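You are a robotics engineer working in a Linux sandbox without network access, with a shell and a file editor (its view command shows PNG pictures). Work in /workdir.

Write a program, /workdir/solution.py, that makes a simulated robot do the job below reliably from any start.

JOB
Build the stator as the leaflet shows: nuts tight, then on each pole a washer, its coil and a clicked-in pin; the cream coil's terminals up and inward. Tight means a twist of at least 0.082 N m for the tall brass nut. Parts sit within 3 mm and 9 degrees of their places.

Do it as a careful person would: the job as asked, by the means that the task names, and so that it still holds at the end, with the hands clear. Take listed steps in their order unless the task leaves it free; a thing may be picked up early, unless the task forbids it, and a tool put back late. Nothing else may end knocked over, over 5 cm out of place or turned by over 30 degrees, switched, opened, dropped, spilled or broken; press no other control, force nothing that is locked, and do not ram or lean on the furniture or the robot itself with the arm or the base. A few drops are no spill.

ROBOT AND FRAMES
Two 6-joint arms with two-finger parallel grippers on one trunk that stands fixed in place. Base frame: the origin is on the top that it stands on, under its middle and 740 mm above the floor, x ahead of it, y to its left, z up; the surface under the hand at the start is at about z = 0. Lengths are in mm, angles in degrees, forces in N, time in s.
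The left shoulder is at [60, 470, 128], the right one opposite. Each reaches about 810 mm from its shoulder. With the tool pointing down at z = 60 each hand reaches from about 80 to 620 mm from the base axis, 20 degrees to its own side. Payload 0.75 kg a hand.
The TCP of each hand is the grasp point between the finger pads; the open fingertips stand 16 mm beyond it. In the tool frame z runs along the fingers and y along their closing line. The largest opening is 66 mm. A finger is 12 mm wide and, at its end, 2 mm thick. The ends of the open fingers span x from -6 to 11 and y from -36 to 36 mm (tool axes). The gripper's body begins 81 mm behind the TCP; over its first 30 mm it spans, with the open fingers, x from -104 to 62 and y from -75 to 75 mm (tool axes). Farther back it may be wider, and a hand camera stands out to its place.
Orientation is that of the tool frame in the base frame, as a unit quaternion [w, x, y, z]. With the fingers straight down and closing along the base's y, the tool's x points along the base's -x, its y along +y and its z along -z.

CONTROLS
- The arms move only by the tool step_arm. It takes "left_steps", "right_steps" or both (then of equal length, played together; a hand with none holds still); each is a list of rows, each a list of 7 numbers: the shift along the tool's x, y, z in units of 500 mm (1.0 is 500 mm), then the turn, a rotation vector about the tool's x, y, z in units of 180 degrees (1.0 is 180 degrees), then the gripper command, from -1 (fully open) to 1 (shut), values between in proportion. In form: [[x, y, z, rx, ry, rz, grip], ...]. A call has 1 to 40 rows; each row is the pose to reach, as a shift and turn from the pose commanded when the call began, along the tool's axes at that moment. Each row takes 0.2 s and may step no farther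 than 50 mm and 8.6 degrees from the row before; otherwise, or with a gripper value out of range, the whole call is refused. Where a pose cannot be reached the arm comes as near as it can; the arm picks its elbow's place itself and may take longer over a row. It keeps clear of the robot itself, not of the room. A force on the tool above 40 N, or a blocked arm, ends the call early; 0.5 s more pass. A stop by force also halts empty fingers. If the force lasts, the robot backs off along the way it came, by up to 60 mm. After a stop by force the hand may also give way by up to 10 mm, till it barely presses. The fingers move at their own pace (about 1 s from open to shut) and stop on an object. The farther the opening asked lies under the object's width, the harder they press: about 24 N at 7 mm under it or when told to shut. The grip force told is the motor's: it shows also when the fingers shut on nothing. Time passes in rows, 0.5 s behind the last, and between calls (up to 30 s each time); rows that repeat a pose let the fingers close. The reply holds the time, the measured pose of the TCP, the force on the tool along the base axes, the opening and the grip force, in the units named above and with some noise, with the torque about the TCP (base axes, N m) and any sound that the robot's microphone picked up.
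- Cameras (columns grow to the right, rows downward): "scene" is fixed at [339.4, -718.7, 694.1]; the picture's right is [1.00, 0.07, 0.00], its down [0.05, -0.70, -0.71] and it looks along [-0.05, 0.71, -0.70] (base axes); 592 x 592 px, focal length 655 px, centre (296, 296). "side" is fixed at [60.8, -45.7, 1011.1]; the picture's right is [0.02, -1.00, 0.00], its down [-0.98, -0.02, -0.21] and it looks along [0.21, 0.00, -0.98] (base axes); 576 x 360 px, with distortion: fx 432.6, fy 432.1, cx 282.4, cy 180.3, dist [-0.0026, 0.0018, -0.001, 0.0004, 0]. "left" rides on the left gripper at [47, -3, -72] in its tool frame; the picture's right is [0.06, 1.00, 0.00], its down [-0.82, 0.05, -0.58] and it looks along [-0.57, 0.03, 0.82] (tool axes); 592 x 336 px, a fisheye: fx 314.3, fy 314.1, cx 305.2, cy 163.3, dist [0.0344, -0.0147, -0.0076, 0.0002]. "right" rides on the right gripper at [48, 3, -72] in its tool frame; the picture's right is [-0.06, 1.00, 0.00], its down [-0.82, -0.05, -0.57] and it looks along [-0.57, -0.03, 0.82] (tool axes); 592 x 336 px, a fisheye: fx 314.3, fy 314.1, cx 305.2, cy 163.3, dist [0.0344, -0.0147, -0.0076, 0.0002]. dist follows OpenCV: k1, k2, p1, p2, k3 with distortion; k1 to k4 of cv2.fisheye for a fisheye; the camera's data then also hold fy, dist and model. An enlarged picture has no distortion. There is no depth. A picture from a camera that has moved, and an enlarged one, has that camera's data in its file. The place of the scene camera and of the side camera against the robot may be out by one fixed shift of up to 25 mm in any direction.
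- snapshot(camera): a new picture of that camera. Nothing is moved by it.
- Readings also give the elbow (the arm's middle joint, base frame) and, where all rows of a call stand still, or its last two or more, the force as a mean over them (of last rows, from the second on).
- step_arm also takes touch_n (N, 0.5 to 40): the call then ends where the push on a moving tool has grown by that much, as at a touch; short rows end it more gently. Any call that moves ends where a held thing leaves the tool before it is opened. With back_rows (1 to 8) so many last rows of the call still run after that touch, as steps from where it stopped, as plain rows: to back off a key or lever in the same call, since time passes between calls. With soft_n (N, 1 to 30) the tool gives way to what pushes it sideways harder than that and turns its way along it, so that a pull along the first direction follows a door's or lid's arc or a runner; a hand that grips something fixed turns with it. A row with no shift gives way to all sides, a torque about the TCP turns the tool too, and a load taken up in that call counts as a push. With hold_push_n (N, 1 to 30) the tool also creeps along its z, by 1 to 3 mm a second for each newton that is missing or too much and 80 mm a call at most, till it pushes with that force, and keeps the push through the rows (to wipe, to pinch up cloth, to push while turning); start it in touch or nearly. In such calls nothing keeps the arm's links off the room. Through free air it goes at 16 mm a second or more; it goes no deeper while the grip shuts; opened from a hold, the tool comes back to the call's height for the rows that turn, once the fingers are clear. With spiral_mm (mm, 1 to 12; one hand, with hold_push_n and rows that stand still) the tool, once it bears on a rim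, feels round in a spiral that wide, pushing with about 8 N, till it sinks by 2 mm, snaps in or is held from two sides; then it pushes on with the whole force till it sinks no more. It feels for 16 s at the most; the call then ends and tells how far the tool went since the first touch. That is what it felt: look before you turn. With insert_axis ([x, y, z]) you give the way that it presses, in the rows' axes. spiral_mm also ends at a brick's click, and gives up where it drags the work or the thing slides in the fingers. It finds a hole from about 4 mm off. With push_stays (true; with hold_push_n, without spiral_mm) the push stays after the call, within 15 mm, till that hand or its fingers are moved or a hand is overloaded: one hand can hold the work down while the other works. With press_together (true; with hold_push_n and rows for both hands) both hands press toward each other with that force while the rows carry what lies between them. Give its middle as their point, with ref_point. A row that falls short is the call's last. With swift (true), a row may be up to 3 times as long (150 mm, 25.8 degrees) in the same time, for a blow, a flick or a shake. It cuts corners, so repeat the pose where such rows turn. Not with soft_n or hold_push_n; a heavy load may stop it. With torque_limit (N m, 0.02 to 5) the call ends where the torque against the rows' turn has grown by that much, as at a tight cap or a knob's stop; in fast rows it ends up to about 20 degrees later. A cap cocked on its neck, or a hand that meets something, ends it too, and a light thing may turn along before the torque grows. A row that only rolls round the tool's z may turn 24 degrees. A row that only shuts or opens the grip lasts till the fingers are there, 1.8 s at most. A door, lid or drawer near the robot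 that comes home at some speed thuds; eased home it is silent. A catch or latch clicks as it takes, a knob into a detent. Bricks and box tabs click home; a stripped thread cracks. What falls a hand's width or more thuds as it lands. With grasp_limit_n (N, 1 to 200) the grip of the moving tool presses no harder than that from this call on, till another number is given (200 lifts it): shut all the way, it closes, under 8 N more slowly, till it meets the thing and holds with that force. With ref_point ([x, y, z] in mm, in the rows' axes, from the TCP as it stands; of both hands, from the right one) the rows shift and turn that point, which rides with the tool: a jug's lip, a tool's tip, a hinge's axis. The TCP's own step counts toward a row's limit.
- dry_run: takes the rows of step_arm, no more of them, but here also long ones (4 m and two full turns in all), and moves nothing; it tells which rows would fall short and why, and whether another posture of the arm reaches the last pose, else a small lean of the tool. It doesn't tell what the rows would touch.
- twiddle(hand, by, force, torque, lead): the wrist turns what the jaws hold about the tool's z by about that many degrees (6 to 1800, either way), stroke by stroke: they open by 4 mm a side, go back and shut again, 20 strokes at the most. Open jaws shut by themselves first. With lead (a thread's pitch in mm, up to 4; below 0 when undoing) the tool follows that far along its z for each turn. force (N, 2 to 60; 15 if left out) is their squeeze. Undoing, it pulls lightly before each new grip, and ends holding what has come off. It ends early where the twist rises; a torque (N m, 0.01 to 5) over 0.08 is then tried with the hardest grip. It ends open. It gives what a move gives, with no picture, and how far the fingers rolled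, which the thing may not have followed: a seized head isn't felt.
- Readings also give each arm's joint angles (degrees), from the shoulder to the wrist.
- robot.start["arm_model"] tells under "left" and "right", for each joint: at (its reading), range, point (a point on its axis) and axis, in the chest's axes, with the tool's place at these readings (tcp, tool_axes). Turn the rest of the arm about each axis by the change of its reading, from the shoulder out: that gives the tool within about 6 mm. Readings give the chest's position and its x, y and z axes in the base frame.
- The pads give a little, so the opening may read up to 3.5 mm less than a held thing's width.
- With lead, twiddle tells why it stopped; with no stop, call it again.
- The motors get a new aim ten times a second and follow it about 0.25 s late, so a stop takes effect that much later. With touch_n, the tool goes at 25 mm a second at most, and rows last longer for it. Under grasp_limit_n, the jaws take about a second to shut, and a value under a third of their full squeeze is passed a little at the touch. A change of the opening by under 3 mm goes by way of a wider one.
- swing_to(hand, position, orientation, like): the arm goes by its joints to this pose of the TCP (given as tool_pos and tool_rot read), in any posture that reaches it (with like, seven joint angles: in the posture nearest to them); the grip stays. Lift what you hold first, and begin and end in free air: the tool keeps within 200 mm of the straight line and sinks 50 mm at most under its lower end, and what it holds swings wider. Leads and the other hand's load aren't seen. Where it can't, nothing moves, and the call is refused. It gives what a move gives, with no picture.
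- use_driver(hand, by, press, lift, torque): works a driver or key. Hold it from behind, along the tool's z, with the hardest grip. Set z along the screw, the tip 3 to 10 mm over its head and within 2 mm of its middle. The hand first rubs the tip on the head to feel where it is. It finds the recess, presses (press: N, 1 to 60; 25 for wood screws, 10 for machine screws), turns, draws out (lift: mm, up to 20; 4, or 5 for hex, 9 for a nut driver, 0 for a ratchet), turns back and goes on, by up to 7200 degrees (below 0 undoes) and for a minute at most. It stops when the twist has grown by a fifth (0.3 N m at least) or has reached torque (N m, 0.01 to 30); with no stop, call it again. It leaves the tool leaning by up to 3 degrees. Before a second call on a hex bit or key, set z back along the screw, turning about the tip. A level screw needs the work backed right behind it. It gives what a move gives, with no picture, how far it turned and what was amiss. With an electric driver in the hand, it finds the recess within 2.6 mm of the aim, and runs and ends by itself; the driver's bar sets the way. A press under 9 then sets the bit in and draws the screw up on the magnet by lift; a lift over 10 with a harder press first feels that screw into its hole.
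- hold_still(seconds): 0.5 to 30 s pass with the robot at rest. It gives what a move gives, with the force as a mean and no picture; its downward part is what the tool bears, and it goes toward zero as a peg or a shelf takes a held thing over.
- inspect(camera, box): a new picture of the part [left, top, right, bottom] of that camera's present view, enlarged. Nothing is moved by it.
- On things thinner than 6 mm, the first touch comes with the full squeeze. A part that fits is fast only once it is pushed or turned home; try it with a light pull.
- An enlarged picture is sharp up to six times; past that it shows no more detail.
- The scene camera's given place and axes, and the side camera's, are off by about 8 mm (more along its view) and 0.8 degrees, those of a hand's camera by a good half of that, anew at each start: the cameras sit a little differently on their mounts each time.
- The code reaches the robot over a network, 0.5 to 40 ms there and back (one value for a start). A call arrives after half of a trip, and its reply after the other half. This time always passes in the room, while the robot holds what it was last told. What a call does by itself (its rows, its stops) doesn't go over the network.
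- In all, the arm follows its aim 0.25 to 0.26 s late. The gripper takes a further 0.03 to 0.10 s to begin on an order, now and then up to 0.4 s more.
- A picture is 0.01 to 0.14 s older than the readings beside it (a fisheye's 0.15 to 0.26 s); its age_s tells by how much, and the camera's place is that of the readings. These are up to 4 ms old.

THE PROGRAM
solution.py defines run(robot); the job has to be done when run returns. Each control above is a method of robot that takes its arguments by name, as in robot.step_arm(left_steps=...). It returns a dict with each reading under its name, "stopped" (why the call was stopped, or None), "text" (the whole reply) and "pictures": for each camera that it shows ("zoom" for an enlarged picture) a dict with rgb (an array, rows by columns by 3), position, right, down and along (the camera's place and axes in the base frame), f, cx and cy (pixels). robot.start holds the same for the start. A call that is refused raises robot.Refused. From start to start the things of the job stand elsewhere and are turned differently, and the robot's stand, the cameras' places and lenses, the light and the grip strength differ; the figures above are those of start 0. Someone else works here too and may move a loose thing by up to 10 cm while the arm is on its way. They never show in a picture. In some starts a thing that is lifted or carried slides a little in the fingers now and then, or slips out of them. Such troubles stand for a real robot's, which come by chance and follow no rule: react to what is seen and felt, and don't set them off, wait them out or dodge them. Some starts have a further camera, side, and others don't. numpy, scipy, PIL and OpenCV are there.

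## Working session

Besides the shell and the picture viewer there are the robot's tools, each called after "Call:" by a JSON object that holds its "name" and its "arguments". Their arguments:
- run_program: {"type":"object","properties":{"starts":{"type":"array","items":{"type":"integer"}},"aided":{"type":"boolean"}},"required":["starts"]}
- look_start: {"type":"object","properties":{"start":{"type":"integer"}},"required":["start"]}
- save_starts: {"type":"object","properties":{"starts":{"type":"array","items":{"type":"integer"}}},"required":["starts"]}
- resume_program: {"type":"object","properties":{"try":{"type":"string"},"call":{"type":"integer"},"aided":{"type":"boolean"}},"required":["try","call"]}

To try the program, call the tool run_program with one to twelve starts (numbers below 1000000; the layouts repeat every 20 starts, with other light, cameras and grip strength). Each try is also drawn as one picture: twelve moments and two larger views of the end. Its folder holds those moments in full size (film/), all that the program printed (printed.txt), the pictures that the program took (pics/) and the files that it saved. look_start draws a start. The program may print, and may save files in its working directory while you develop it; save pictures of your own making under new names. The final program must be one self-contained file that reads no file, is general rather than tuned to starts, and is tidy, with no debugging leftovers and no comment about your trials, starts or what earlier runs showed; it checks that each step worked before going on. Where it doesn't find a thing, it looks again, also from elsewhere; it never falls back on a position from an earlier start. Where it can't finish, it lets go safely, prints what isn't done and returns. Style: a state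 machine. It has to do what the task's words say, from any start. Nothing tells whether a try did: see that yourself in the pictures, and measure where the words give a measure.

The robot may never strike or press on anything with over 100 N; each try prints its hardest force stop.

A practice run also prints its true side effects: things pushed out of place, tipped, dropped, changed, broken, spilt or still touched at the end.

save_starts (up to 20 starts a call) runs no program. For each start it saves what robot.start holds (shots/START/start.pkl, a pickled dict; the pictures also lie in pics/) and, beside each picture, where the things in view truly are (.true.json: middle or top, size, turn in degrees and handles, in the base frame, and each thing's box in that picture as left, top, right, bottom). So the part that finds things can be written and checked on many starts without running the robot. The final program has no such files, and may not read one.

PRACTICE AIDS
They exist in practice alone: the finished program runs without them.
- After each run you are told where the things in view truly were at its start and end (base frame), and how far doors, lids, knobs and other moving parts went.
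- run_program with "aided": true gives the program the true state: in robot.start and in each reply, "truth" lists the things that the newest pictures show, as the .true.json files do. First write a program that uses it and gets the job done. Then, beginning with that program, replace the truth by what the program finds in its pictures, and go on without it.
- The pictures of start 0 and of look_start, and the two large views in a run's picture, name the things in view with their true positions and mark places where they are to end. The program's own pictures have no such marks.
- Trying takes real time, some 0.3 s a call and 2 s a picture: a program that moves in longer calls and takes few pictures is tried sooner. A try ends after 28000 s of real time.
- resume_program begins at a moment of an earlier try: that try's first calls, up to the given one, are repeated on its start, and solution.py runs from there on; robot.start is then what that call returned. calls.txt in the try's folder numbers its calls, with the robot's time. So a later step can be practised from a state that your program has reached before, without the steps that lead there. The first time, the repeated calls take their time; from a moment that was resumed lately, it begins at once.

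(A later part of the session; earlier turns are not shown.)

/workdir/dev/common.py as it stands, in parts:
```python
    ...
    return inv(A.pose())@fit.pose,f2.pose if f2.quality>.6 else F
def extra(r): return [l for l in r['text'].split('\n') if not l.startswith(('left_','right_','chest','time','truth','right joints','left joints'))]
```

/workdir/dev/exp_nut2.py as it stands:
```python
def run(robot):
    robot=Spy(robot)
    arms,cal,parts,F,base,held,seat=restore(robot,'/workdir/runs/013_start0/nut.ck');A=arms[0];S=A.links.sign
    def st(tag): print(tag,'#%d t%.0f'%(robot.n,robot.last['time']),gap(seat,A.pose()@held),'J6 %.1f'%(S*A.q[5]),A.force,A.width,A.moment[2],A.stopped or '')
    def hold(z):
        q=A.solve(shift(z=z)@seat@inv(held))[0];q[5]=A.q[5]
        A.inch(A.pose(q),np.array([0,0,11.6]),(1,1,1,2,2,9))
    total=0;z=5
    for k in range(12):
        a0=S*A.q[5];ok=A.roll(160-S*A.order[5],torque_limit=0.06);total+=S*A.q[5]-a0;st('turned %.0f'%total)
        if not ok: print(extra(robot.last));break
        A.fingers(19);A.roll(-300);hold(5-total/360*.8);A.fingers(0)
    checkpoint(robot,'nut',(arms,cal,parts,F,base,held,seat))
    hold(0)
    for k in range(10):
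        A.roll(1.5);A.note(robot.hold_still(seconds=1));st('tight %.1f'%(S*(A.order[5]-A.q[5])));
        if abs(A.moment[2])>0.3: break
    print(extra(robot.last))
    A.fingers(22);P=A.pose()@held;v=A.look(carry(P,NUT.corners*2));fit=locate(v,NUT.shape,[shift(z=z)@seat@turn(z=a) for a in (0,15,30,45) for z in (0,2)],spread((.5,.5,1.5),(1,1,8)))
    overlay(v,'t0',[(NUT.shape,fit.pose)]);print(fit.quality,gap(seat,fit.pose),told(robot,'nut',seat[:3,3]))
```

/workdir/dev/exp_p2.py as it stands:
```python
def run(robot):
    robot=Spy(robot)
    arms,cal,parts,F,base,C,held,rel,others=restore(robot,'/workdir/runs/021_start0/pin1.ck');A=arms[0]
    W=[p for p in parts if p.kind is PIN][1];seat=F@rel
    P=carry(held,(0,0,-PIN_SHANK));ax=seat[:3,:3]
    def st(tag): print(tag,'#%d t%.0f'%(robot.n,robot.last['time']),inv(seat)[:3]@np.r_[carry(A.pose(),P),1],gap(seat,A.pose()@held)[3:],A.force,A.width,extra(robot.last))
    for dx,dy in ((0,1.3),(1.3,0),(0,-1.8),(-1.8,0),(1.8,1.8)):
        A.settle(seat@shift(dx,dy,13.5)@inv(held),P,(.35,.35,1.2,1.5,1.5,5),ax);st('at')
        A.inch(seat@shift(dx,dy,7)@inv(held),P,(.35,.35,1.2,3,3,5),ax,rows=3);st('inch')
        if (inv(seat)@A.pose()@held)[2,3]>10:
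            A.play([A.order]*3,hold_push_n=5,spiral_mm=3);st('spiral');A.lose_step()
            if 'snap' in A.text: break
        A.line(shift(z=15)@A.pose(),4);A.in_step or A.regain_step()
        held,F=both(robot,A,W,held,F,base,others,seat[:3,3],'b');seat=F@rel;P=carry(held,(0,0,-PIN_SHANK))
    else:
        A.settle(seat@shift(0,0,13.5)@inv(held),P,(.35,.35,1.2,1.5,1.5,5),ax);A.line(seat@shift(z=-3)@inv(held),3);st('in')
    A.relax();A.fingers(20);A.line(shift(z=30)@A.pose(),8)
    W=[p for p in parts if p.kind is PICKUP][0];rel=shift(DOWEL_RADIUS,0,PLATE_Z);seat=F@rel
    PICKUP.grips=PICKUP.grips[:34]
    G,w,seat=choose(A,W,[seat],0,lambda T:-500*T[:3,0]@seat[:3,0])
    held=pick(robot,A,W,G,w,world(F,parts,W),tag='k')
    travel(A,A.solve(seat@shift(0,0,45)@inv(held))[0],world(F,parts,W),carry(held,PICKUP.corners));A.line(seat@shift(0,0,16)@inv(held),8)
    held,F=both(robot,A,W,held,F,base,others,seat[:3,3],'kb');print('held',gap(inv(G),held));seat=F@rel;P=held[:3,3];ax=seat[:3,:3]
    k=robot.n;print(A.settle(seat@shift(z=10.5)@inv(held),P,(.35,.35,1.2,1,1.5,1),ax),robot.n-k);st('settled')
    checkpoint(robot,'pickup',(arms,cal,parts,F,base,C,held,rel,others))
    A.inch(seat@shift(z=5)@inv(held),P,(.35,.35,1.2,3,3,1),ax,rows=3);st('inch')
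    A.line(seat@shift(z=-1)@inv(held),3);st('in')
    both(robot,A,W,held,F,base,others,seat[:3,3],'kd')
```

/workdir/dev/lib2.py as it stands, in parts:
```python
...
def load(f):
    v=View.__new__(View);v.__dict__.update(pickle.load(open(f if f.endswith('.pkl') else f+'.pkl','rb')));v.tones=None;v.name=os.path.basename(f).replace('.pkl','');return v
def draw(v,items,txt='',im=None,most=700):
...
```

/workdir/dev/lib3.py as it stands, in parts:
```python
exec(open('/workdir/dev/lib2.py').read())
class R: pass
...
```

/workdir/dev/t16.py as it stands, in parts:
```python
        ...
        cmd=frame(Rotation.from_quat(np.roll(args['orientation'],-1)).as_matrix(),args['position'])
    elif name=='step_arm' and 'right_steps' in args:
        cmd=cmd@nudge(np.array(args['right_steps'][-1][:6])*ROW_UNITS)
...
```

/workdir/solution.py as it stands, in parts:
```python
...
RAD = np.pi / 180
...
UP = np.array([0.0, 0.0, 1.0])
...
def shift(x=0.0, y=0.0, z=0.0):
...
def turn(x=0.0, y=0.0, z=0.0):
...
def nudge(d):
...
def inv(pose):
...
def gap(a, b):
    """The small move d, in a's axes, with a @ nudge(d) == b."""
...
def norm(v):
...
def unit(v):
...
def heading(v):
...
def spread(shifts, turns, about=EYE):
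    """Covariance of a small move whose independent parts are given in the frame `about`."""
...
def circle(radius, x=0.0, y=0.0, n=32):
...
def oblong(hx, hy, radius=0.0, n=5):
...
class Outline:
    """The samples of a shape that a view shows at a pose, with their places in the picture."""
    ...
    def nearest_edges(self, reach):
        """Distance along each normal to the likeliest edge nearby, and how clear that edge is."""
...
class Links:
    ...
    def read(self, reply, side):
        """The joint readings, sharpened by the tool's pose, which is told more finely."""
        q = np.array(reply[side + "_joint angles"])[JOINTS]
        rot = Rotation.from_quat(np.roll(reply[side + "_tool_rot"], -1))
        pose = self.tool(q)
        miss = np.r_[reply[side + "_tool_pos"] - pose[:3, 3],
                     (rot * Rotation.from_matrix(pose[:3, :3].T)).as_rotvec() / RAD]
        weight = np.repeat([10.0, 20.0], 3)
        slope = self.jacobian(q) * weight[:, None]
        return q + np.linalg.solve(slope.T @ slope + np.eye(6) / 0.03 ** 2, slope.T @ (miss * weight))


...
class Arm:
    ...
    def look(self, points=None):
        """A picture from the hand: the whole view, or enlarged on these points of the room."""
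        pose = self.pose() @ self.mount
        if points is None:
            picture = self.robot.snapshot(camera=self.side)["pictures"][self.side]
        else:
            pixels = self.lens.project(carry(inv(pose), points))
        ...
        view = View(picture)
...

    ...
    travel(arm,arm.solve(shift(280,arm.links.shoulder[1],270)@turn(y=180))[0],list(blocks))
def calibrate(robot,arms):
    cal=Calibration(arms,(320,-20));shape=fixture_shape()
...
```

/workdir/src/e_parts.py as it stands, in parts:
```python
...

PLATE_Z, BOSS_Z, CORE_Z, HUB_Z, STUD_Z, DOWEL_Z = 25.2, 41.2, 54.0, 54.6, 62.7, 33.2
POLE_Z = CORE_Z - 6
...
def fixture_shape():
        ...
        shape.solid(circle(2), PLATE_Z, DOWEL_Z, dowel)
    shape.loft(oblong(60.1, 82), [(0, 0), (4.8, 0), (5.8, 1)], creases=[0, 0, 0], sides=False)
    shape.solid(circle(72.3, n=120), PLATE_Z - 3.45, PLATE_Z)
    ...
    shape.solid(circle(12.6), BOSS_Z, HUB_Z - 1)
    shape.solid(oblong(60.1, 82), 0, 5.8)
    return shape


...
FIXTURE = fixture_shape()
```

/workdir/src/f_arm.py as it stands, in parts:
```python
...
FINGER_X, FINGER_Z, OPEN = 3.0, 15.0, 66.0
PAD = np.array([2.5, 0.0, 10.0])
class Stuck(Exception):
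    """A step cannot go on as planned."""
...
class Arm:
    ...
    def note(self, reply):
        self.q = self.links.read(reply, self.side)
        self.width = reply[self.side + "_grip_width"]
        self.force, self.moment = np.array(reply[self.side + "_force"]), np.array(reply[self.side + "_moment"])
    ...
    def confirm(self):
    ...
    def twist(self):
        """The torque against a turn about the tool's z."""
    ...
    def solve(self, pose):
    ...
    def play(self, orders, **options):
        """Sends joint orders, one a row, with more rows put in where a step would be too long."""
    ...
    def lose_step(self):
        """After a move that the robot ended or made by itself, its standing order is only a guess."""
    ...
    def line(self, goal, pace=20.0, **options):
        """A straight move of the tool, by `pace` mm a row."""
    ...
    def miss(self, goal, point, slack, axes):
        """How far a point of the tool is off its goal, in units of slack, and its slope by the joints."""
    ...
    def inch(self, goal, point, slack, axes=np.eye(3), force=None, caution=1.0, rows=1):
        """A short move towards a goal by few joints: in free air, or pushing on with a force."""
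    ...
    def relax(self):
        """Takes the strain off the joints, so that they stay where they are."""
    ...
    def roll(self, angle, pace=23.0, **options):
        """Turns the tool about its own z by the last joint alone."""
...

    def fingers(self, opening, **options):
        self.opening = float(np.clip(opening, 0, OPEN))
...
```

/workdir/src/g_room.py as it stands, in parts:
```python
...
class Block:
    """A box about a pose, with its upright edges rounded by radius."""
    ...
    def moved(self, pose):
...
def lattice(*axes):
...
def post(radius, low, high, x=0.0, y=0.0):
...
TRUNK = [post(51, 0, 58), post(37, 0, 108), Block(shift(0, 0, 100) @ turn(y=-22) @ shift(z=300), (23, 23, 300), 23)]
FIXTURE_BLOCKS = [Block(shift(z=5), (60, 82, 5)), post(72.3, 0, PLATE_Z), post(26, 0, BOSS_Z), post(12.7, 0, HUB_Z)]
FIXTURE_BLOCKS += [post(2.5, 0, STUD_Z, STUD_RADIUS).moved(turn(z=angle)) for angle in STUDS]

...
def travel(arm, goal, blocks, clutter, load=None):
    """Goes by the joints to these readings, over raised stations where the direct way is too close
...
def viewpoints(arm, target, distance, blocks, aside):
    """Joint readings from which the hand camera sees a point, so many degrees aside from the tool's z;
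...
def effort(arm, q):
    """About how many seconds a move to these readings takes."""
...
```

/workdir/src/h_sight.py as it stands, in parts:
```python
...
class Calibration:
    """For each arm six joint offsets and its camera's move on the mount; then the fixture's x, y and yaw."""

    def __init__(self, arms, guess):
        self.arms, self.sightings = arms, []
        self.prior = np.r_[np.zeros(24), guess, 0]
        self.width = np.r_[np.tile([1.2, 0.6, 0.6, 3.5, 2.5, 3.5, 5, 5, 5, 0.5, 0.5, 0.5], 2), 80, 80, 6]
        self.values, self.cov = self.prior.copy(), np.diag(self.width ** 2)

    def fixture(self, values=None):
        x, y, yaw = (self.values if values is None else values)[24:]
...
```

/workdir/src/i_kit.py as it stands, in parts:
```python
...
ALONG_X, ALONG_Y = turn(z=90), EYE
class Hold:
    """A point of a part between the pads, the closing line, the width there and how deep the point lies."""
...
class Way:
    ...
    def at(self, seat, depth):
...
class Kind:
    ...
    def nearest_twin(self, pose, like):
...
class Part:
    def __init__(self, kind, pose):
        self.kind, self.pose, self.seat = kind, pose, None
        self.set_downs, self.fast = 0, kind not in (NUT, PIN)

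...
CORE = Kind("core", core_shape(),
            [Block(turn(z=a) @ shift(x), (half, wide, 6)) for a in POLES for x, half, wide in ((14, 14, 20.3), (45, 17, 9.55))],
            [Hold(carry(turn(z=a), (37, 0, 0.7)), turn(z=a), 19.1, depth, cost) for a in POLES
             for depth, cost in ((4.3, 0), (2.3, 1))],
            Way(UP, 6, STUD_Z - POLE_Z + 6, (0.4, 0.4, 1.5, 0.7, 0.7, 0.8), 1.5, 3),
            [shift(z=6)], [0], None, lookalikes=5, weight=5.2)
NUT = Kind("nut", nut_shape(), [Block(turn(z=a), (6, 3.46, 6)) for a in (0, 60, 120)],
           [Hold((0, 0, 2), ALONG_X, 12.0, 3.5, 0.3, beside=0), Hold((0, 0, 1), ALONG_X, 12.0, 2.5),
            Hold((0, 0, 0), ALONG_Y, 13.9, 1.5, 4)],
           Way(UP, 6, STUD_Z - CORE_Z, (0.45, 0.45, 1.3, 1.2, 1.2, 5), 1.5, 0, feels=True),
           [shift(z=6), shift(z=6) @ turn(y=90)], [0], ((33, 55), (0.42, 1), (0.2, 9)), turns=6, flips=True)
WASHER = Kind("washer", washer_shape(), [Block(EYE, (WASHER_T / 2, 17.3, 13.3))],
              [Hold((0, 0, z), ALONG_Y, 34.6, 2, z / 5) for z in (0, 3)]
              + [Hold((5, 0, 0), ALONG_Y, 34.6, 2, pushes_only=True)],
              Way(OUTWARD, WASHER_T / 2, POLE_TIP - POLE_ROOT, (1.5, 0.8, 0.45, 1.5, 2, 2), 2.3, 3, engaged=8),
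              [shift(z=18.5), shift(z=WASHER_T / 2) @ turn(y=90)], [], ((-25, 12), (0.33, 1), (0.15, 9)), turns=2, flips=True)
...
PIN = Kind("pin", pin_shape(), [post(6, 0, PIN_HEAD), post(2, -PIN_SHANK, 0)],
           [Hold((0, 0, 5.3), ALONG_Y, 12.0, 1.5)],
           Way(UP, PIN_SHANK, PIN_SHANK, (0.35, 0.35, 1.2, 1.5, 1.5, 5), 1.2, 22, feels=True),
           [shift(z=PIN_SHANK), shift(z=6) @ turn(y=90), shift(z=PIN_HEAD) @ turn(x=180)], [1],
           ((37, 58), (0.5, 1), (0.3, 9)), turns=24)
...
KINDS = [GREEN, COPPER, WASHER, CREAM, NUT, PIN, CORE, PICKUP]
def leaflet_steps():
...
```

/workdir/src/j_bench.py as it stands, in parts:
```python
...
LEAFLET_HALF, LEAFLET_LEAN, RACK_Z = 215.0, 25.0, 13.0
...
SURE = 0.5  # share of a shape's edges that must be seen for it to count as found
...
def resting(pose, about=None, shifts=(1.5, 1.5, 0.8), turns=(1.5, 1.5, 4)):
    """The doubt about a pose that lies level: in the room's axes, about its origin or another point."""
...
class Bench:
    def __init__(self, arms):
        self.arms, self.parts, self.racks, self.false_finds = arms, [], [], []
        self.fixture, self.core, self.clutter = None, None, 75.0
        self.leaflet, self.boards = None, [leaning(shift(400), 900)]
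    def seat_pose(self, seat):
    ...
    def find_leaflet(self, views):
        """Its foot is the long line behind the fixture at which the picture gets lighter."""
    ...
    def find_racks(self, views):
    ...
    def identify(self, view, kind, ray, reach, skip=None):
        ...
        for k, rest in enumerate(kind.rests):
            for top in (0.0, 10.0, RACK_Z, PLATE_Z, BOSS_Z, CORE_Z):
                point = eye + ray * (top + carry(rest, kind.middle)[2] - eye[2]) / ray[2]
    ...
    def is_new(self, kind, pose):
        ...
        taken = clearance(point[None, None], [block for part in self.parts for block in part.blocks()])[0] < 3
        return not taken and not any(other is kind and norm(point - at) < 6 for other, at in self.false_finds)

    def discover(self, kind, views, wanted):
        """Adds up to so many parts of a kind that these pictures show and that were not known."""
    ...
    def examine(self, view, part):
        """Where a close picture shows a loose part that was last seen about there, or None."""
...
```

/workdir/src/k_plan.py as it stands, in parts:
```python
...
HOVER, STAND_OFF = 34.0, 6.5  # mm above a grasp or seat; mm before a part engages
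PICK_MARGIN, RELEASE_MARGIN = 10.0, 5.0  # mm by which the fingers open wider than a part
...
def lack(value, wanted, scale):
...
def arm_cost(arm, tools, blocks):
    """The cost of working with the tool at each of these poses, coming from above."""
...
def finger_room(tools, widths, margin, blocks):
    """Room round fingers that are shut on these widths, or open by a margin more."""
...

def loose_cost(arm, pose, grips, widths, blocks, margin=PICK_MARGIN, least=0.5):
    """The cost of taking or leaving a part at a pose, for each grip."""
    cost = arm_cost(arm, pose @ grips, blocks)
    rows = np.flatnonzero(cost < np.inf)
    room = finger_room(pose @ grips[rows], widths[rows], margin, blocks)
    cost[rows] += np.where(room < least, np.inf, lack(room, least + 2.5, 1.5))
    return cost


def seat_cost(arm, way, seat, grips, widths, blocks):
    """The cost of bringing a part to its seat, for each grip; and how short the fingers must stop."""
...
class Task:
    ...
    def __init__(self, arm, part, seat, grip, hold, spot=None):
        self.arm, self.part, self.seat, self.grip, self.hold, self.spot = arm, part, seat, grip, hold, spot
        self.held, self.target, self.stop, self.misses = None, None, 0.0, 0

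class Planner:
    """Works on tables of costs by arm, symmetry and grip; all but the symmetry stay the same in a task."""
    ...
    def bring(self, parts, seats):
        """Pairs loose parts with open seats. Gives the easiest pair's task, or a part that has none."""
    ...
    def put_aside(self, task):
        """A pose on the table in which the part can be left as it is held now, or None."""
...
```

View /tmp/m.png

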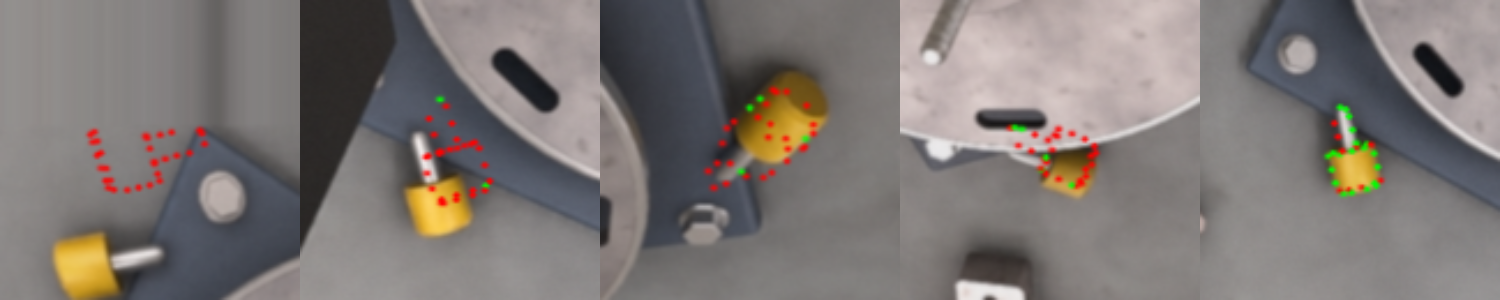

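```bash
cd /workdir; python3 - <<'E'
p='src/g_room.py';s=open(p).read()
s=s.replace('''FIXTURE_BLOCKS = [Block(shift(z=5), (60, 82, 5)), post(72.3, 0, PLATE_Z), post(26, 0, BOSS_Z), post(12.7, 0, HUB_Z)]
''','''FIXTURE_BLOCKS = [Block(shift(z=BASE_Z / 2), (60, 82, BASE_Z / 2)), post(72.3, 8, PLATE_Z), post(26, 0, BOSS_Z)]
FIXTURE_BLOCKS += [post(12.7, 0, HUB_Z)] + [post(6, 0, 11, x, y) for x in (-48, 48) for y in (-70, 70)]
''')
open(p,'w').write(s)
p='src/e_parts.py';s=open(p).read()
s=s.replace("PLATE_Z, BOSS_Z, CORE_Z, HUB_Z, STUD_Z, DOWEL_Z = 25.2,","BASE_Z, PLATE_Z, BOSS_Z, CORE_Z, HUB_Z, STUD_Z, DOWEL_Z = 5.8, 25.2,").replace("[(0, 0), (4.8, 0), (5.8, 1)]","[(0, 0), (BASE_Z - 1, 0), (BASE_Z, 1)]").replace("oblong(60.1, 82), 0, 5.8)","oblong(60.1, 82), 0, BASE_Z)")
open(p,'w').write(s)
p='src/j_bench.py';s=open(p).read()
s=s.replace("(0.0, 10.0, RACK_Z,","(0.0, BASE_Z, RACK_Z,")
open(p,'w').write(s)
p='src/i_kit.py';s=open(p).read()
s=s.replace("[Hold((0, 0, 5.3), ALONG_Y, 12.0, 1.5)],","[Hold((0, 0, 5.3), ALONG_Y, 12.0, 1.5), Hold((0, 0, 7), ALONG_Y, 12.0, 1, 1)],")
open(p,'w').write(s)
p='src/k_plan.py';s=open(p).read()
i=s.index('def loose_cost(');j=s.index('def seat_cost(')
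s=s[:i]+'''def loose_cost(arm, pose, grips, widths, blocks, margin=PICK_MARGIN, least=0.5):
    """The cost of taking or leaving a part at a pose, for each grip."""
    cost = arm_cost(arm, pose @ grips, blocks)
    rows = np.flatnonzero(cost < np.inf)
    tight, wide = (finger_room(pose @ grips[rows], widths[rows], extra, blocks) for extra in (min(margin, 4), margin))
    cost[rows] += np.where(tight < least, np.inf, lack(wide, least + 2.5, 1.5))
    return cost


'''+s[j:]
open(p,'w').write(s)
E
cat > src/m_job.py <<'E'
# ---------------------------------------------------------------------------------------------
# The job, as a state machine. Each state is a method that returns the next state.
# ---------------------------------------------------------------------------------------------

SIGHTINGS, MOST_TRIES, MOST_TROUBLES = 5, 14, 25
NUT_PITCH, NUT_TWIST = 0.8, 0.16  # mm a turn; N m as read, which includes the wrist's own friction
ENTRY_OFFSETS = [(0, 0), (0, 0), (0, 0.7), (0, -0.7), (0.8, 0), (-0.8, 0)]  # mm across the way in, try by try


class State(enum.Enum):
    CALIBRATE = "calibrate"
    SURVEY = "survey"
    PLAN = "plan"
    SEARCH = "search"
    FETCH = "fetch"
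    SET_DOWN = "set_down"
    CARRY = "carry"
    ENTER = "enter"
    PUSH = "push"
    SCREW = "screw"
    RELEASE = "release"
    CHECK = "check"
    RECOVER = "recover"
    FINISH = "finish"


class Job:
    def __init__(self, robot):
        self.arms = [Arm(robot, side) for side in ("right", "left")]
        self.bench, self.steps = Bench(self.arms), leaflet_steps()
        self.arm, self.task, self.missing, self.troubles, self.reason = None, None, None, 0, ""

    # Moves and looks that several states use.

    def go(self, q):
        """Takes the working arm, with what it holds, to these readings."""
        held = self.task.held if self.task else None
        part, load = (None, None) if held is None else (self.task.part, carry(held, self.task.part.kind.corners))
        travel(self.arm, q, self.bench.blocks(part), self.bench.clutter, load)

    def go_above(self, tool):
        self.go(self.arm.solve(shift(z=HOVER) @ tool)[0])

    def move(self, tool, pace=8.0):
        self.arm.line(tool, pace)
        self.arm.confirm()

    def rise(self, height=HOVER):
        self.move(shift(z=height) @ self.arm.pose())

    def park(self):
        self.go(self.arm.solve(shift(280, self.arm.links.shoulder[1], 270) @ turn(y=180))[0])

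    def call_up(self, arm):
        """Only one arm works at a time; the other waits over its own shoulder's side."""
        if self.arm not in (None, arm):
            self.park()
        self.arm, arm.opening = arm, OPEN

    def nearest_arm(self, point):
        return min(self.arms, key=lambda arm: norm(arm.links.shoulder - point))

    def overlook(self, point, distance, unlike=(), aside=29.0):
        """Points the camera at a place: steeply, but from another direction than those given."""
        q, rays = viewpoints(self.arm, point, distance, self.bench.blocks(), aside)
        if not len(q):
            return None
        slant = np.arccos(rays[:, 2]) / RAD
        cost = np.maximum(slant, 15) / 6 + effort(self.arm, q) + sum(lack(norm(rays - ray), 0.55, 0.15) for ray in unlike)
        self.go(q[cost.argmin()])
        return rays[cost.argmin()]

    def wide_view(self):
        arm = self.arm
        return arm.look(carry(arm.pose() @ arm.mount, 400 * arm.lens.rays(arm.lens.centre + lattice((-145, 145), (-165, 125)))))

    def spots(self):
        """Places whose pictures cover the bench, in the order of a round trip of each arm."""
        return [np.array([x, self.bench.fixture[1, 3] + y, 0.0])
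                for y, way in ((290, 1), (80, -1), (-340, 1), (-130, -1)) for x in (120, 310, 500)[::way]]

    def seat_in(self, view, seat, others=()):
        """A seat's pose by the core or fixture in this picture, which is free of the arm's own errors."""
        bench = self.bench
        shape, pose = (CORE.shape, bench.core.pose) if seat.on_core else (FIXTURE, bench.fixture)
        point = (pose @ seat.place)[:3, 3]
        blockers = [pair for pair in bench.blockers(point, self.task.part) if pair[0] is not shape] + list(others)
        for loose in (1.0, 2.5):
            fit = locate(view, shape, [pose], resting(pose, point, loose, (0.4, 0.4, 0.8)), 0, blockers)
            if fit.quality > SURE and fit.count > 80:
                return fit.pose @ seat.place
        return pose @ seat.place

    def find_load(self, view):
        """Measures how the part lies in the fingers; tells whether it was seen there."""
        task, tool = self.task, self.arm.pose()
        pose, about = tool @ task.held, inv(task.held) @ shift(*PAD)
        fit = locate(view, task.part.kind.shape, [pose], spread((1, 0.5, 1), (1.5, 4, 1.5), about))
        if fit.quality < SURE + 0.15:
            slid = [tool @ shift(*PAD) @ turn(y=angle) @ shift(x, 0, z) @ shift(*-PAD) @ task.held
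                    for angle, x, z in lattice((-30, -15, 0, 15, 30), (-4, 0, 4), (-1, 4))]
            other = locate(view, task.part.kind.shape, slid, spread((2, 0.6, 2), (3, 7, 3), about), 2, tries=6)
            fit = other if other.quality > fit.quality + 0.05 else fit
        if fit.quality > SURE:
            task.held = inv(tool) @ fit.pose
            self.arm.balance = task.held[:3, 3]
        return fit.quality > SURE

    def load_view(self, *points):
        task = self.task
        return self.arm.look(np.vstack([carry(self.arm.pose() @ task.held, task.part.kind.corners), *points]), 16)

    def holding(self):
        return self.task is not None and self.task.held is not None and self.arm.width > 0.25 * self.task.hold.width - 1

    def depth(self):
        """How far the held part is from home."""
        task = self.task
        way = task.part.kind.way
        return (carry(inv(task.target) @ self.arm.pose() @ task.held, way.tip) - way.tip) @ way.out

    def tool_at(self, depth):
        return self.task.part.kind.way.at(self.task.target, depth) @ inv(self.task.held)

    def lose(self, part, point):
        """Forgets a part that is not where it was thought to be."""
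        self.bench.parts.remove(part)
        if part.seat:
            part.seat.part, part.seat.done = None, False
        self.task, self.missing = None, (part.kind, point)
        return State.SEARCH

    def give_up(self, reason):
        self.reason = reason
        return State.FINISH

    # The states.

    def calibrate(self):
        """Each hand camera sees the fixture from several sides; that finds it and tells the joints' errors."""
        calibration = Calibration(self.arms)
        self.call_up(self.arms[1])
        for arm in self.arms:
            self.call_up(arm)
            tried, seen = [], 0
            while seen < SIGHTINGS:
                if len(tried) == 3 * SIGHTINGS:
                    return self.give_up("the fixture was not found")
                if not calibration.sightings:
                    calibration.guess(320 - 90 * (len(tried) // 5), (-40, -190, 110, -300, 220)[len(tried) % 5])
                point = calibration.fixture()[:3, 3] + 30 * UP
                q, rays = viewpoints(arm, point, 220 if seen else 280 if calibration.sightings else 340, self.bench.blocks(), 19)
                cost = lack(rays[:, 2], 0.72, 0.01) + 8 * effort(arm, q) * bool(seen)
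                if tried:
                    cost -= np.min([norm((q - other)[:, 3:] * [1.5, 1.5, 0.6]) for other in tried], 0) * (1 if seen else 0.2)
                if not seen:
                    cost += 100 * arm.pose(q)[:, 2, 2] + np.abs(q[:, 5] + 90) / 3
                tried.append(q[cost.argmin()] if len(q) else arm.q)
                self.go(tried[-1])
                seen += calibration.sight(arm, arm.look(point[None], 100 if seen else 170))
        self.bench.fixture = calibration.fixture()
        return State.SURVEY

    def survey(self):
        views = []
        for k, spot in enumerate(self.spots()):
            self.call_up(self.arms[k < 6])
            if self.overlook(spot, 350) is not None:
                views.append(self.wide_view())
        self.bench.find_leaflet(views)
        self.bench.find_racks(views)
        for kind in KINDS:
            self.bench.discover(kind, views, sum(len(step) for step in self.steps if step[0].kind is kind))
        self.bench.clutter = 30.0
        return State.PLAN

    def plan(self):
        """Picks the next grasp within the first step of the leaflet that is not done."""
        self.task = None
        seats = next(filter(None, ([seat for seat in step if not seat.done] for step in self.steps)), None)
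        if seats is None:
            return State.FINISH
        kind = seats[0].kind
        planner, started = Planner(self.bench, kind), [seat for seat in seats if seat.part]
        parts = [part for part in self.bench.parts if part.kind is kind and part.seat is None]
        if started:
            self.task = planner.finish(started[0])
            if self.task is None:
                return self.give_up(f"no grip reaches the {kind.name} on its seat")
        elif len(parts) < len(seats):
            self.missing = kind, (parts[0].pose if parts else self.bench.fixture)[:3, 3]
            return State.SEARCH
        else:
            self.task, part = planner.bring(parts, seats)
            if self.task is None:
                seats[0].tries += 3
                if seats[0].tries > MOST_TRIES:
                    return self.give_up(f"no grip reaches the {kind.name}")
                return self.lose(part, part.pose[:3, 3])
        self.task.seat.tries += 1
        if self.task.seat.tries > MOST_TRIES:
            return self.give_up(f"the {kind.name} did not go home")
        return State.FETCH

    def search(self):
        """Looks for a missing part: round its last place from several sides, then over the whole bench."""
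        kind, last = self.missing
        last = np.array([*last[:2], 0.0])
        spots = sorted(self.spots(), key=lambda spot: norm(spot - last))
        seen = {}
        for spot, distance in [(last, 300), (last, 240), (last, 240)] + [(spot, 330) for spot in 2 * spots]:
            self.call_up(self.nearest_arm(spot))
            rays = seen.setdefault(tuple(spot), [])
            ray = self.overlook(spot, distance, rays)
            if ray is not None:
                rays.append(ray)
                if self.bench.discover(kind, [self.wide_view()], 1):
                    return State.PLAN
        return self.give_up(f"a {kind.name} was not found")

    def fetch(self):
        """Looks at the part from just above, grips it, and lifts it unless it is on its seat."""
        task = self.task
        part, kind, arm = task.part, task.part.kind, task.arm
        self.call_up(arm)
        self.go_above(part.pose @ task.grip)
        if part.seat:
            if not self.find_on_seat(arm.look(carry(part.pose, kind.corners), 22)):
                return State.CHECK
        else:
            pose = self.bench.examine(arm.look(carry(part.pose, kind.corners), 20), part)
            if pose is None:
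                self.bench.false_finds += [(kind, carry(part.pose, kind.middle))] * part.doubted
                return self.lose(part, part.pose[:3, 3])
            moved, part.pose = gap(part.pose, pose), pose
            cost = loose_cost(arm, pose, task.grip[None], np.array([task.hold.width]), self.bench.blocks(part), least=-0.5)
            if norm(moved[:3]) > 14 or norm(moved[3:]) > 35 or cost[0] == np.inf:
                return State.PLAN
        goal, width = part.pose @ task.grip, np.array([task.hold.width])
        blocks = self.bench.blocks(part)
        rooms = {margin: finger_room(goal[None], width, margin, blocks)[0] for margin in (PICK_MARGIN, 7, 4)}
        arm.fingers(task.hold.width + max(rooms, key=lambda margin: min(rooms[margin], 1.5) + margin / 5))
        if norm(gap(shift(z=HOVER) @ goal, arm.pose())) > 5:
            self.move(shift(z=HOVER - 8) @ goal)
        self.move(goal)
        arm.settle(goal, PAD, (0.45, 0.45, 0.8, 1, 1, 2) if part.seat and kind is NUT else (0.8, 0.7, 0.8, 1.5, 1.5, 1.5), goal[:3, :3])
        arm.confirm()
        arm.relax()
        off = gap(goal, arm.pose()) * [1, 0, 1, 0, 1, 0]
        arm.fingers(0)
        if not -4 < arm.width - task.hold.width < 2.5:
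            arm.fingers(task.hold.width + PICK_MARGIN)
            self.rise()
            return State.PLAN
        task.held = inv(task.grip @ nudge(off))
        if part.seat:
            return State.SCREW if kind is NUT else State.PUSH
        arm.weight, arm.balance = kind.weight, task.held[:3, 3]
        self.move(shift(z=HOVER) @ goal, 6)
        return State.CARRY if task.spot is None else State.SET_DOWN

    def set_down(self):
        """Leaves the part on the table, to take it again with another grip or the other arm."""
        task, arm = self.task, self.arm
        self.go_above(task.spot @ inv(task.held))
        self.find_load(self.load_view())
        self.move(shift(z=4) @ task.spot @ inv(task.held))
        arm.settle(shift(z=2) @ task.spot @ inv(task.held), PAD, (3, 3, 1, 2, 2, 2))
        arm.inch(shift(z=-1) @ task.spot @ inv(task.held), PAD, (3, 3, 0.5, 2, 2, 2), rows=2)
        task.part.pose, task.part.set_downs = task.spot, task.part.set_downs + 1
        self.let_go()
        return State.PLAN

    def carry(self):
        """Brings the part above its seat and makes sure that, as it lies in the fingers, it can go in."""
        task, kind = self.task, self.task.part.kind
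        task.target = self.bench.seat_pose(task.seat)
        self.go_above(self.tool_at(kind.way.entry + STAND_OFF))
        seen = self.find_load(self.load_view())
        if not self.holding():
            raise Stuck(f"the {kind.name} slipped out")
        cost, stops = seat_cost(self.arm, kind.way, task.target, inv(task.held)[None],
                                np.array([task.hold.width]), self.bench.blocks(task.part))
        task.stop = stops[0]
        if cost[0] < np.inf and (seen or abs(self.arm.width - task.hold.width) < 2.5) and task.misses < 2 * len(ENTRY_OFFSETS):
            return State.ENTER
        task.spot = Planner(self.bench, kind).put_aside(task)
        return State.SET_DOWN if task.spot is not None else self.give_up(f"the {kind.name} cannot be put anywhere")

    def enter(self):
        """Lines the part up by a picture of both it and its seat, and starts it on."""
        task, arm, kind = self.task, self.arm, self.task.part.kind
        way, before = kind.way, task.held
        self.move(self.tool_at(way.entry + STAND_OFF))
        view = self.load_view(carry(task.target, kind.corners))
        self.find_load(view)
        if np.abs(gap(before, task.held)).max() > 4:
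            self.rise()
            task.misses += 1
            return State.CARRY
        across, up = ENTRY_OFFSETS[task.misses % len(ENTRY_OFFSETS)]
        offset = across * np.array([0, 1, 0]) + up * np.cross(way.out, [0, 1, 0])
        task.target = self.seat_in(view, task.seat, [(kind.shape, arm.pose() @ task.held)]) @ shift(*offset)
        tip, axes = carry(task.held, way.tip), task.target[:3, :3]
        arm.settle(self.tool_at(way.entry + 2.5), tip, way.aim, axes)
        arm.confirm()
        arm.inch(self.tool_at(way.entry - 5), tip, np.maximum(way.aim, (0, 0, 0, 3, 3, 1)), axes, rows=3)
        if self.depth() > way.entry - 2.3 and way.feels:
            arm.feel(-axes @ way.out)
        if self.depth() < way.entry - 2.3 or not way.feels:
            self.slide_on(way.entry - way.engaged - 3)
        if self.depth() < way.entry - way.engaged:
            return State.PUSH
        self.move(self.tool_at(way.entry + STAND_OFF), 4)
        self.rise()
        task.misses += 1
        return State.CARRY

    def slide_on(self, goal):
        """Moves the part along its way in short stretches, as long as it follows."""
        while self.depth() > goal + 1.5:
            before = self.depth()
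            aim = max(goal, before - 10)
            self.move(self.tool_at(aim), 4)
            if aim == goal or self.depth() > before - 4:
                break

    def push(self):
        """Takes a started part home, or as near as the fingers allow; a pin is pressed till it clicks."""
        task, arm, part = self.task, self.arm, self.task.part
        way = part.kind.way
        self.slide_on(task.stop + 0.5 if task.stop > 2 else way.entry - 6 if part.kind is NUT else -1.5)
        if task.stop <= 2 and self.depth() < 5:
            axes = task.target[:3, :3]
            for force in np.linspace(0, way.push, int(np.ceil(way.push / 4)) + 1)[1:]:
                if part.kind is not PIN or arm.clicks == task.clicks:
                    arm.inch(self.tool_at(self.depth() - 1.5), carry(task.held, way.tip), (0.6, 0.6, 0.6, 3, 3, 3), axes,
                             force=-force * axes @ way.out, rows=2)
        part.fast |= part.kind is PIN and arm.clicks > task.clicks
        return State.RELEASE

    def screw(self):
        """Runs the nut down in strokes of five flats and tightens it by the torque that the wrist reads."""
        task, arm = self.task, self.arm
        sign, axis = arm.links.sign, task.target[:3, 3] + task.part.pose[2, 3] * UP - task.target[2, 3] * UP
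        height, turned = arm.pose()[2, 3], 0.0
        for _ in range(16):
            before = arm.q[5]
            free = arm.roll(145 - sign * arm.order[5], torque_limit=0.06)
            turned += sign * (arm.q[5] - before)
            if not free and self.tighten():
                task.part.fast = True
                break
            if not self.holding():
                break
            if sign * arm.order[5] > 100:
                arm.fingers(19)
                arm.roll(-300)
                goal = arm.pose()
                goal[:3, 3] = *(axis[:2] - 12 * goal[:2, 2]), height - min(turned / 360 * NUT_PITCH, 5)
                arm.inch(goal, np.array([0, 0, 12.0]), (1, 1, 1, 2, 2, 9))
                arm.fingers(0)
        return State.RELEASE

    def tighten(self):
        """After the twist has risen: turns on in small steps and tells whether the nut is tight."""
        arm = self.arm
        arm.relax()
        width, turned = arm.width, 0
        while turned < 24:
            arm.roll(3, 2)
            arm.wait(0.6)
            turned += 3
            if arm.twist() > NUT_TWIST or arm.twist() > 0.7 * NUT_TWIST and arm.width > width + 0.6:
                arm.roll(-4, 2)
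                return True
        return False

    def let_go(self):
        arm = self.arm
        arm.weight = 0.0
        arm.relax()
        arm.fingers(self.task.hold.width + RELEASE_MARGIN)
        self.task.held = None
        self.rise()

    def release(self):
        task = self.task
        task.part.pose = task.part.kind.way.at(self.bench.seat_pose(task.seat), max(self.depth(), 0))
        task.part.seat, task.seat.part = task.seat, task.part
        self.let_go()
        self.arm.fingers(OPEN)
        return State.CHECK

    def find_on_seat(self, view):
        """Finds the task's part somewhere along its way in; tells whether it is there."""
        task, bench = self.task, self.bench
        part, kind, way = task.part, task.part.kind, task.part.kind.way
        seat = self.seat_in(view, task.seat, [(kind.shape, part.pose)])
        hang = shift(z=-0.9 * way.out[0])
        guesses = [way.at(seat, depth) @ hang @ turn(z=yaw) for depth in np.arange(0, way.entry, 2)
                   for yaw in ((0, 15, 30, 45) if kind is NUT else [0])]
        cov = spread(0.6 + way.out, (2, 7, 4) if kind is WASHER else (3, 3, 6 if kind is NUT else 2))
        fit = locate(view, kind.shape, guesses, cov, 1.0, bench.blockers(seat[:3, 3], part), tries=5)
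        off = inv(seat) @ fit.pose
        depth = off[:3, 3] @ way.out
        if fit.quality <= SURE or norm(off[:3, 3] - depth * way.out) > 3.5:
            return False
        task.target, part.pose = seat, kind.nearest_twin(fit.pose, part.pose)
        tilt = np.arccos(min(way.out @ off[:3, :3] @ way.out, 1)) / RAD
        task.seat.done = part.fast and depth < way.home and tilt < 6.5
        self.dbg=depth,tilt,fit.quality
        return True

    def check(self):
        """Sees where the part has come to rest, from other sides too if need be."""
        task, bench = self.task, self.bench
        part, seat = task.part, bench.seat_pose(task.seat)
        rays = [unit((self.arm.pose() @ self.arm.mount)[:3, 3] - seat[:3, 3])]
        while not self.find_on_seat(self.arm.look(np.vstack([carry(pose, part.kind.corners) for pose in (seat, part.pose)]), 22)):
            ray = self.overlook(seat[:3, 3], 170, rays, 22) if len(rays) < 3 else None
            if ray is None:
                return self.lose(part, seat[:3, 3])
            rays.append(ray)
        if task.seat.done:
            part.pose = seat
            bench.core = part if part.kind is CORE else bench.core
        return State.PLAN

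    def recover(self):
        """After a move that was stopped or refused: goes on with the part if it is still held."""
        task, arm = self.task, self.arm
        if self.bench.fixture is None or not self.bench.parts:
            self.rise()
            return State.CALIBRATE if self.bench.fixture is None else State.SURVEY
        if self.holding():
            way = task.part.kind.way
            if task.target is not None and self.depth() < way.entry - way.engaged:
                off = gap(self.tool_at(self.depth()), arm.pose())
                if norm(off[:3]) < 6:
                    return State.RELEASE
            self.rise(20)
            task.misses += 1
            return State.CARRY if task.spot is None else State.SET_DOWN
        place, dropped = carry(arm.pose(), PAD), task is not None and task.held is not None
        arm.weight = 0.0
        if dropped:
            task.held = None
        if place[2] < 90:
            arm.fingers(max(arm.opening, task.hold.width + RELEASE_MARGIN) if task else arm.opening)
            self.rise()
        if dropped and task.part.seat:
            return State.CHECK
        return self.lose(task.part, place) if dropped else State.PLAN

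    def finish(self):
        """Lets go of anything still held, takes the hand away and tells what is left undone."""
        if self.holding():
            self.task.spot = Planner(self.bench, self.task.part.kind).put_aside(self.task)
            self.set_down() if self.task.spot is not None else self.let_go()
        self.task, self.arm.opening = None, OPEN
        self.park()

    def report(self):
        left = [seat.kind.name for step in self.steps for seat in step if not seat.done]
        print(f"Not done: {', '.join(left)} ({self.reason})." if left else "The stator is built.")


def run(robot):
    job, state = Job(robot), State.CALIBRATE
    while state is not State.FINISH:
        try:
            state = getattr(job, state.value)()
        except (Stuck, robot.Refused) as trouble:
            job.troubles += 1
            state = State.RECOVER if job.troubles < MOST_TROUBLES else job.give_up(str(trouble))
    try:
        job.finish()
    except (Stuck, robot.Refused) as trouble:
        print(f"The hand could not be taken away: {trouble}.")
    job.report()
E
python3 - <<'E'
p='/workdir/src/f_arm.py';s=open(p).read()
s=s.replace('''    def fingers(self''','''    def feel(self, way):
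        """Lets a held part that bears on a rim feel for its hole, pressing along a direction of the room."""
        axis = self.links.tool(self.order)[:3, :3].T @ way
        self.play([self.order] * 3, hold_push_n=5, spiral_mm=3, insert_axis=axis.tolist())
        self.lose_step()

    def wait(self, seconds):
        self.note(self.robot.hold_still(seconds=seconds))

    def fingers(self''')
open(p,'w').write(s)
p='/workdir/src/h_sight.py';s=open(p).read()
s=s.replace('''    def __init__(self, arms, guess):
        self.arms, self.sightings = arms, []
        self.prior = np.r_[np.zeros(24), guess, 0]
''','''    def __init__(self, arms):
        self.arms, self.sightings, self.prior = arms, [], np.zeros(27)
''').replace('''    def fixture(self, values=None):''','''    def guess(self, x, y):
        self.prior[24:26] = self.values[24:26] = x, y

    def fixture(self, values=None):''')
open(p,'w').write(s)
p='/workdir/src/i_kit.py';s=open(p).read()
s=s.replace("self.set_downs, self.fast = 0, kind not in (NUT, PIN)","self.set_downs, self.doubted, self.fast = 0, False, kind not in (NUT, PIN)")
open(p,'w').write(s)
p='/workdir/src/k_plan.py';s=open(p).read()
s=s.replace("self.held, self.target, self.stop, self.misses = None, None, 0.0, 0","self.held, self.target, self.stop, self.misses, self.clicks = None, None, 0.0, 0, arm.clicks")
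open(p,'w').write(s)
p='/workdir/src/j_bench.py';s=open(p).read()
s=s.replace('''        return not taken and not any(other is kind and norm(point - at) < 6 for other, at in self.false_finds)''','''        return not taken and sum(other is kind and norm(point - at) < 8 for other, at in self.false_finds) < 2''')
open(p,'w').write(s)
p='/workdir/src/m_job.py';s=open(p).read()
s=s.replace("self.bench.false_finds += [(kind, carry(part.pose, kind.middle))] * part.doubted","self.bench.false_finds.append((kind, carry(part.pose, kind.middle)))")
open(p,'w').write(s)
p='/workdir/src/i_kit.py';s=open(p).read()
s=s.replace("self.set_downs, self.doubted, self.fast = 0, False, kind","self.set_downs, self.fast = 0, kind")
open(p,'w').write(s)
E
cat > dev/harness.py <<'E'


# ======================= development harness (not part of the final program) =======================
import pickle,time,os,glob,traceback,json
np.set_printoptions(precision=2, suppress=True, linewidth=250)
LOG=open('log.txt','a')
def log(*a): print(*a,file=LOG,flush=True)
class Spy:
    def __init__(s,robot,n=0): s.r=robot;s.start=robot.start;s.Refused=robot.Refused;s.n=n;s.last=robot.start;s.t=robot.start['time'];s.tr=open('trace.txt','a')
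    def __getattr__(s,name):
        if name.startswith('__'): raise AttributeError(name)
        f=getattr(s.r,name)
        def g(**k):
            s.n+=1
            r=f(**k)
            if 'time' in r: s.last=r;s.t=r['time']
            side=k.get('hand') or k.get('camera') or ('left' if 'left_steps' in k else 'right' if 'right_steps' in k else JOB[0].arm.side)
            ex=[l for l in r['text'].split('\n') if l and not l.startswith(('left_','right_','chest','time','truth','right joints','left joints'))]
            if side+'_tool_pos' in r: print(s.n,'%.1f'%s.t,name,side[0],len(k.get(side+'_steps',())),np.array(r[side+'_tool_pos']),'F',np.array(r[side+'_force']),'M',r[side+'_moment'][2],'w',r[side+'_grip_width'],'J6',r[side+'_joint angles'][6],{a:b for a,b in k.items() if a in('torque_limit','spiral_mm')} or '',ex or '',file=s.tr,flush=True)
            if name not in('inspect','snapshot') and (ex or r.get('stopped')) and 'torque_limit' not in k: log('     #%d'%s.n,r.get('stopped') or '',[e[:200] for e in ex])
            return r
        return g
JOB=[None];SPY=[None]
def keep(view,name): pickle.dump(dict(view.__dict__,slopes={},maps={},tones=None,rgb=cv2.imencode('.png',view.rgb)[1]),open(name+'.pkl','wb'))
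def draw(view,shape,pose,blockers):
    if not hasattr(view,'no'): return
    back=inv(view.pose);o=Outline(view,shape,back@pose,[(a,back@b) for a,b in blockers],most=260)
    im=IM.setdefault(view.no,view.rgb[:,:,::-1].copy())
    if len(o.rows):
        m,c=o.nearest_edges(2)
        for p,ok in zip(o.pixels,(np.abs(m)<1.2)&(c>0.2)): cv2.circle(im,tuple((p*8).astype(int)),8,(0,255,0) if ok else (0,0,255),-1,cv2.LINE_AA,3)
    cv2.imwrite('v%04d.jpg'%view.no,im)
    for k in list(IM):
        if k!=view.no: del IM[k]
IM={};FITS=[]
_look=Arm.look
def look(self,*a):
    v=_look(self,*a);v.no=SPY[0].n;keep(v,'v%04d'%v.no);cv2.imwrite('v%04d.jpg'%v.no,v.rgb[:,:,::-1]);return v
Arm.look=look
_locate=locate
def locate(view,shape,guesses,cov,reach=0.0,blockers=(),tries=3):
    f=_locate(view,shape,guesses,cov,reach,blockers,tries);FITS.append((f,shape,blockers,f.quality));return f
def traced(cls,name,after):
    f=getattr(cls,name)
    def g(self,*a,**k):
        del FITS[:];pre=copy.copy(JOB[0].task);pp=pre and pre.part.pose;r=f(self,*a,**k);after(self,r,pre,pp,*a);return r
    setattr(cls,name,g)
def best(view,shape):
    L=[x for x in FITS if x[1] is shape]
    if not L: return 'none'
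    f,_,bl,q=max(L,key=lambda x:x[0].quality);draw(view,shape,f.pose,bl);return 'v%d q%.2f n%d/%d'%(view.no,f.quality,f.count,len(L))
traced(Bench,'examine',lambda s,r,pre,pp,view,part:log('   examine',best(view,part.kind.shape),None if r is None else gap(part.pose,r),None if r is None else 'z %.1f'%r[2,3]))
traced(Job,'find_load',lambda s,r,pre,pp,view:log('   load',best(view,s.task.part.kind.shape),gap(inv(pre.held),inv(s.task.held)),'w',s.arm.width))
_seat_in=Job.seat_in
def seat_in(s,view,seat,others=()):
    n=len(FITS);r=_seat_in(s,view,seat,others);L=FITS[n:];f=L[-1];del FITS[n:];draw(view,f[1],f[0].pose,f[2]);log('   base q%.2f n%d/%d'%(f[0].quality,f[0].count,len(L)),gap(s.bench.seat_pose(seat),r));return r
Job.seat_in=seat_in
traced(Job,'find_on_seat',lambda s,r,pre,pp,view:log('   onseat',best(view,s.task.part.kind.shape),r,r and gap(s.task.target,s.task.part.pose),'done' if s.task.seat.done else ''))
_disc=Bench.discover
def discover(s,kind,views,wanted):
    r=_disc(s,kind,views,wanted);log('   discover',kind.name,[v.no for v in views][-1:],' '.join('(%.0f,%.0f,%.0f|%.1f q%.2f)'%(*p.pose[:3,3],p.pose[2,2],p.q) for p in r),'' if len(r)==wanted else 'MISSING');return r
Bench.discover=discover
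_sight=Calibration.sight
def sight(s,arm,view):
    del FITS[:];r=_sight(s,arm,view);log('   sight',arm.side,r,best(view,FIXTURE),s.values[24:]);return r
Calibration.sight=sight
_settle=Arm.settle
def settle(s,goal,point=PAD,slack=(0.6,0.6,0.6,1,1,1),axes=np.eye(3),rounds=12):
    n=SPY[0].n;r=_settle(s,goal,point,slack,axes,rounds);log('   settle',r,SPY[0].n-n,s.miss(goal,point,np.ones(6),axes)[0]);return r
Arm.settle=settle
def depthlog(name,cls):
    f=getattr(cls,name)
    def g(s,*a,**k):
        j=JOB[0];d=j.depth();r=f(s,*a,**k);log('   %s %.1f -> %.1f'%(name,d,j.depth()),gap(j.task.target,j.arm.pose()@j.task.held),'F',j.arm.force);return r
    setattr(cls,name,g)
depthlog('slide_on',Job);depthlog('feel',Arm)
_tighten=Job.tighten
def tighten(s):
    r=_tighten(s);log('   tighten',r);return r
Job.tighten=tighten
_wait=Arm.wait
def wait(s,t): _wait(s,t);log('     twist %.3f w %.1f J6 %.1f'%(s.twist(),s.width,s.q[5]*s.links.sign))
Arm.wait=wait
class Pick(pickle.Pickler):
    def persistent_id(s,o):
        if isinstance(o,Spy): return 'robot'
        if isinstance(o,Kind): return o.name
        if isinstance(o,State): return 'state '+o.name
        if isinstance(o,type) and globals().get(o.__name__) is o and o.__module__==Spy.__module__: return 'class '+o.__name__
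def restore(robot,path):
    class U(pickle.Unpickler):
        def persistent_load(s,k): return robot if k=='robot' else globals()[k[6:]] if k.startswith('class ') else State[k[6:]] if k.startswith('state ') else [x for x in KINDS if x.name==k][0]
    return U(open(path,'rb')).load()
def describe(job):
    t=job.task
    if not t: return ''
    lean=np.arccos(np.clip(-((t.part.pose@t.grip)[2,2]),-1,1))/RAD
    return '%s %s (%.0f,%.0f) seat%.0f lean%.0f try%d miss%d%s'%(t.part.kind.name,t.arm.side,*t.part.pose[:2,3],heading(t.seat.place[:,3]),lean,t.seat.tries,t.misses,'' if t.spot is None else ' stage(%.0f,%.0f)'%tuple(t.spot[:2,3]))
RESUME=None;UNTIL=lambda job,state:False
def run(robot):
    robot=SPY[0]=Spy(robot);notes=[]
    if RESUME: robot.n,job,state=restore(robot,RESUME)
    else: job,state=Job(robot),State.CALIBRATE
    JOB[0]=job
    for a in job.arms: a.lens.rgb=a.lens.rgb[:1,:1]
    try:
        while state is not State.FINISH and not UNTIL(job,state):
            log('#%d t%.0f cpu%.0f %s'%(robot.n,robot.t,time.process_time(),state.name),describe(job) if state in(State.FETCH,State.RECOVER,State.CARRY) else '')
            with open('c%04d_%s.ck'%(robot.n,state.value),'wb') as f: Pick(f).dump((robot.n,job,state))
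            if state is State.SEARCH: notes.append('search %s'%job.missing[0].name.split()[0])
            try:
                state=getattr(job,state.value)()
            except (Stuck,robot.Refused) as trouble:
                job.troubles+=1;log('   TROUBLE',repr(trouble)[:300]);notes.append('#%d %s'%(robot.n,str(trouble)[:70]))
                state=State.RECOVER if job.troubles<MOST_TROUBLES else job.give_up(str(trouble))
        if state is State.FINISH: job.finish()
    except Exception:
        log(traceback.format_exc());print(traceback.format_exc()[-700:])
    log('END #%d t%.0f'%(robot.n,robot.t),job.reason);print('; '.join(notes)[-500:]);job.report()
E
cat > dev/mk.sh <<'E'
cd /workdir; cat src/[a-z]_*.py dev/harness.py "$@" > solution.py
E
python3 - <<'E'
p='/workdir/dev/lib2.py';s=open(p).read()
s=s.replace("v.tones=None;","v.tones=None;v.rgb=cv2.imdecode(v.rgb,1) if v.rgb.ndim<3 else v.rgb;")
open(p,'w').write(s)
p='/workdir/src/m_job.py';s=open(p).read()
s=s.replace("    def carry(self):","    def bring(self):").replace('CARRY = "carry"','CARRY = "bring"')
open(p,'w').write(s)
E
echo "UNTIL=lambda job,state: state is State.PLAN and sum(s.done for st in job.steps for s in st)>=4" > dev/opt.py; sh dev/mk.sh dev/opt.py; cd /tmp && time python3 -c "exec(open('/workdir/solution.py').read())"; df -h /workdir | tail -1; du -sh /workdir/runs
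```

```text
/dev/vda        252G  3.6G   78G   5% /
2.0G	/workdir/runs
real	0m1.200s
user	0m1.280s
sys	0m0.056s
```

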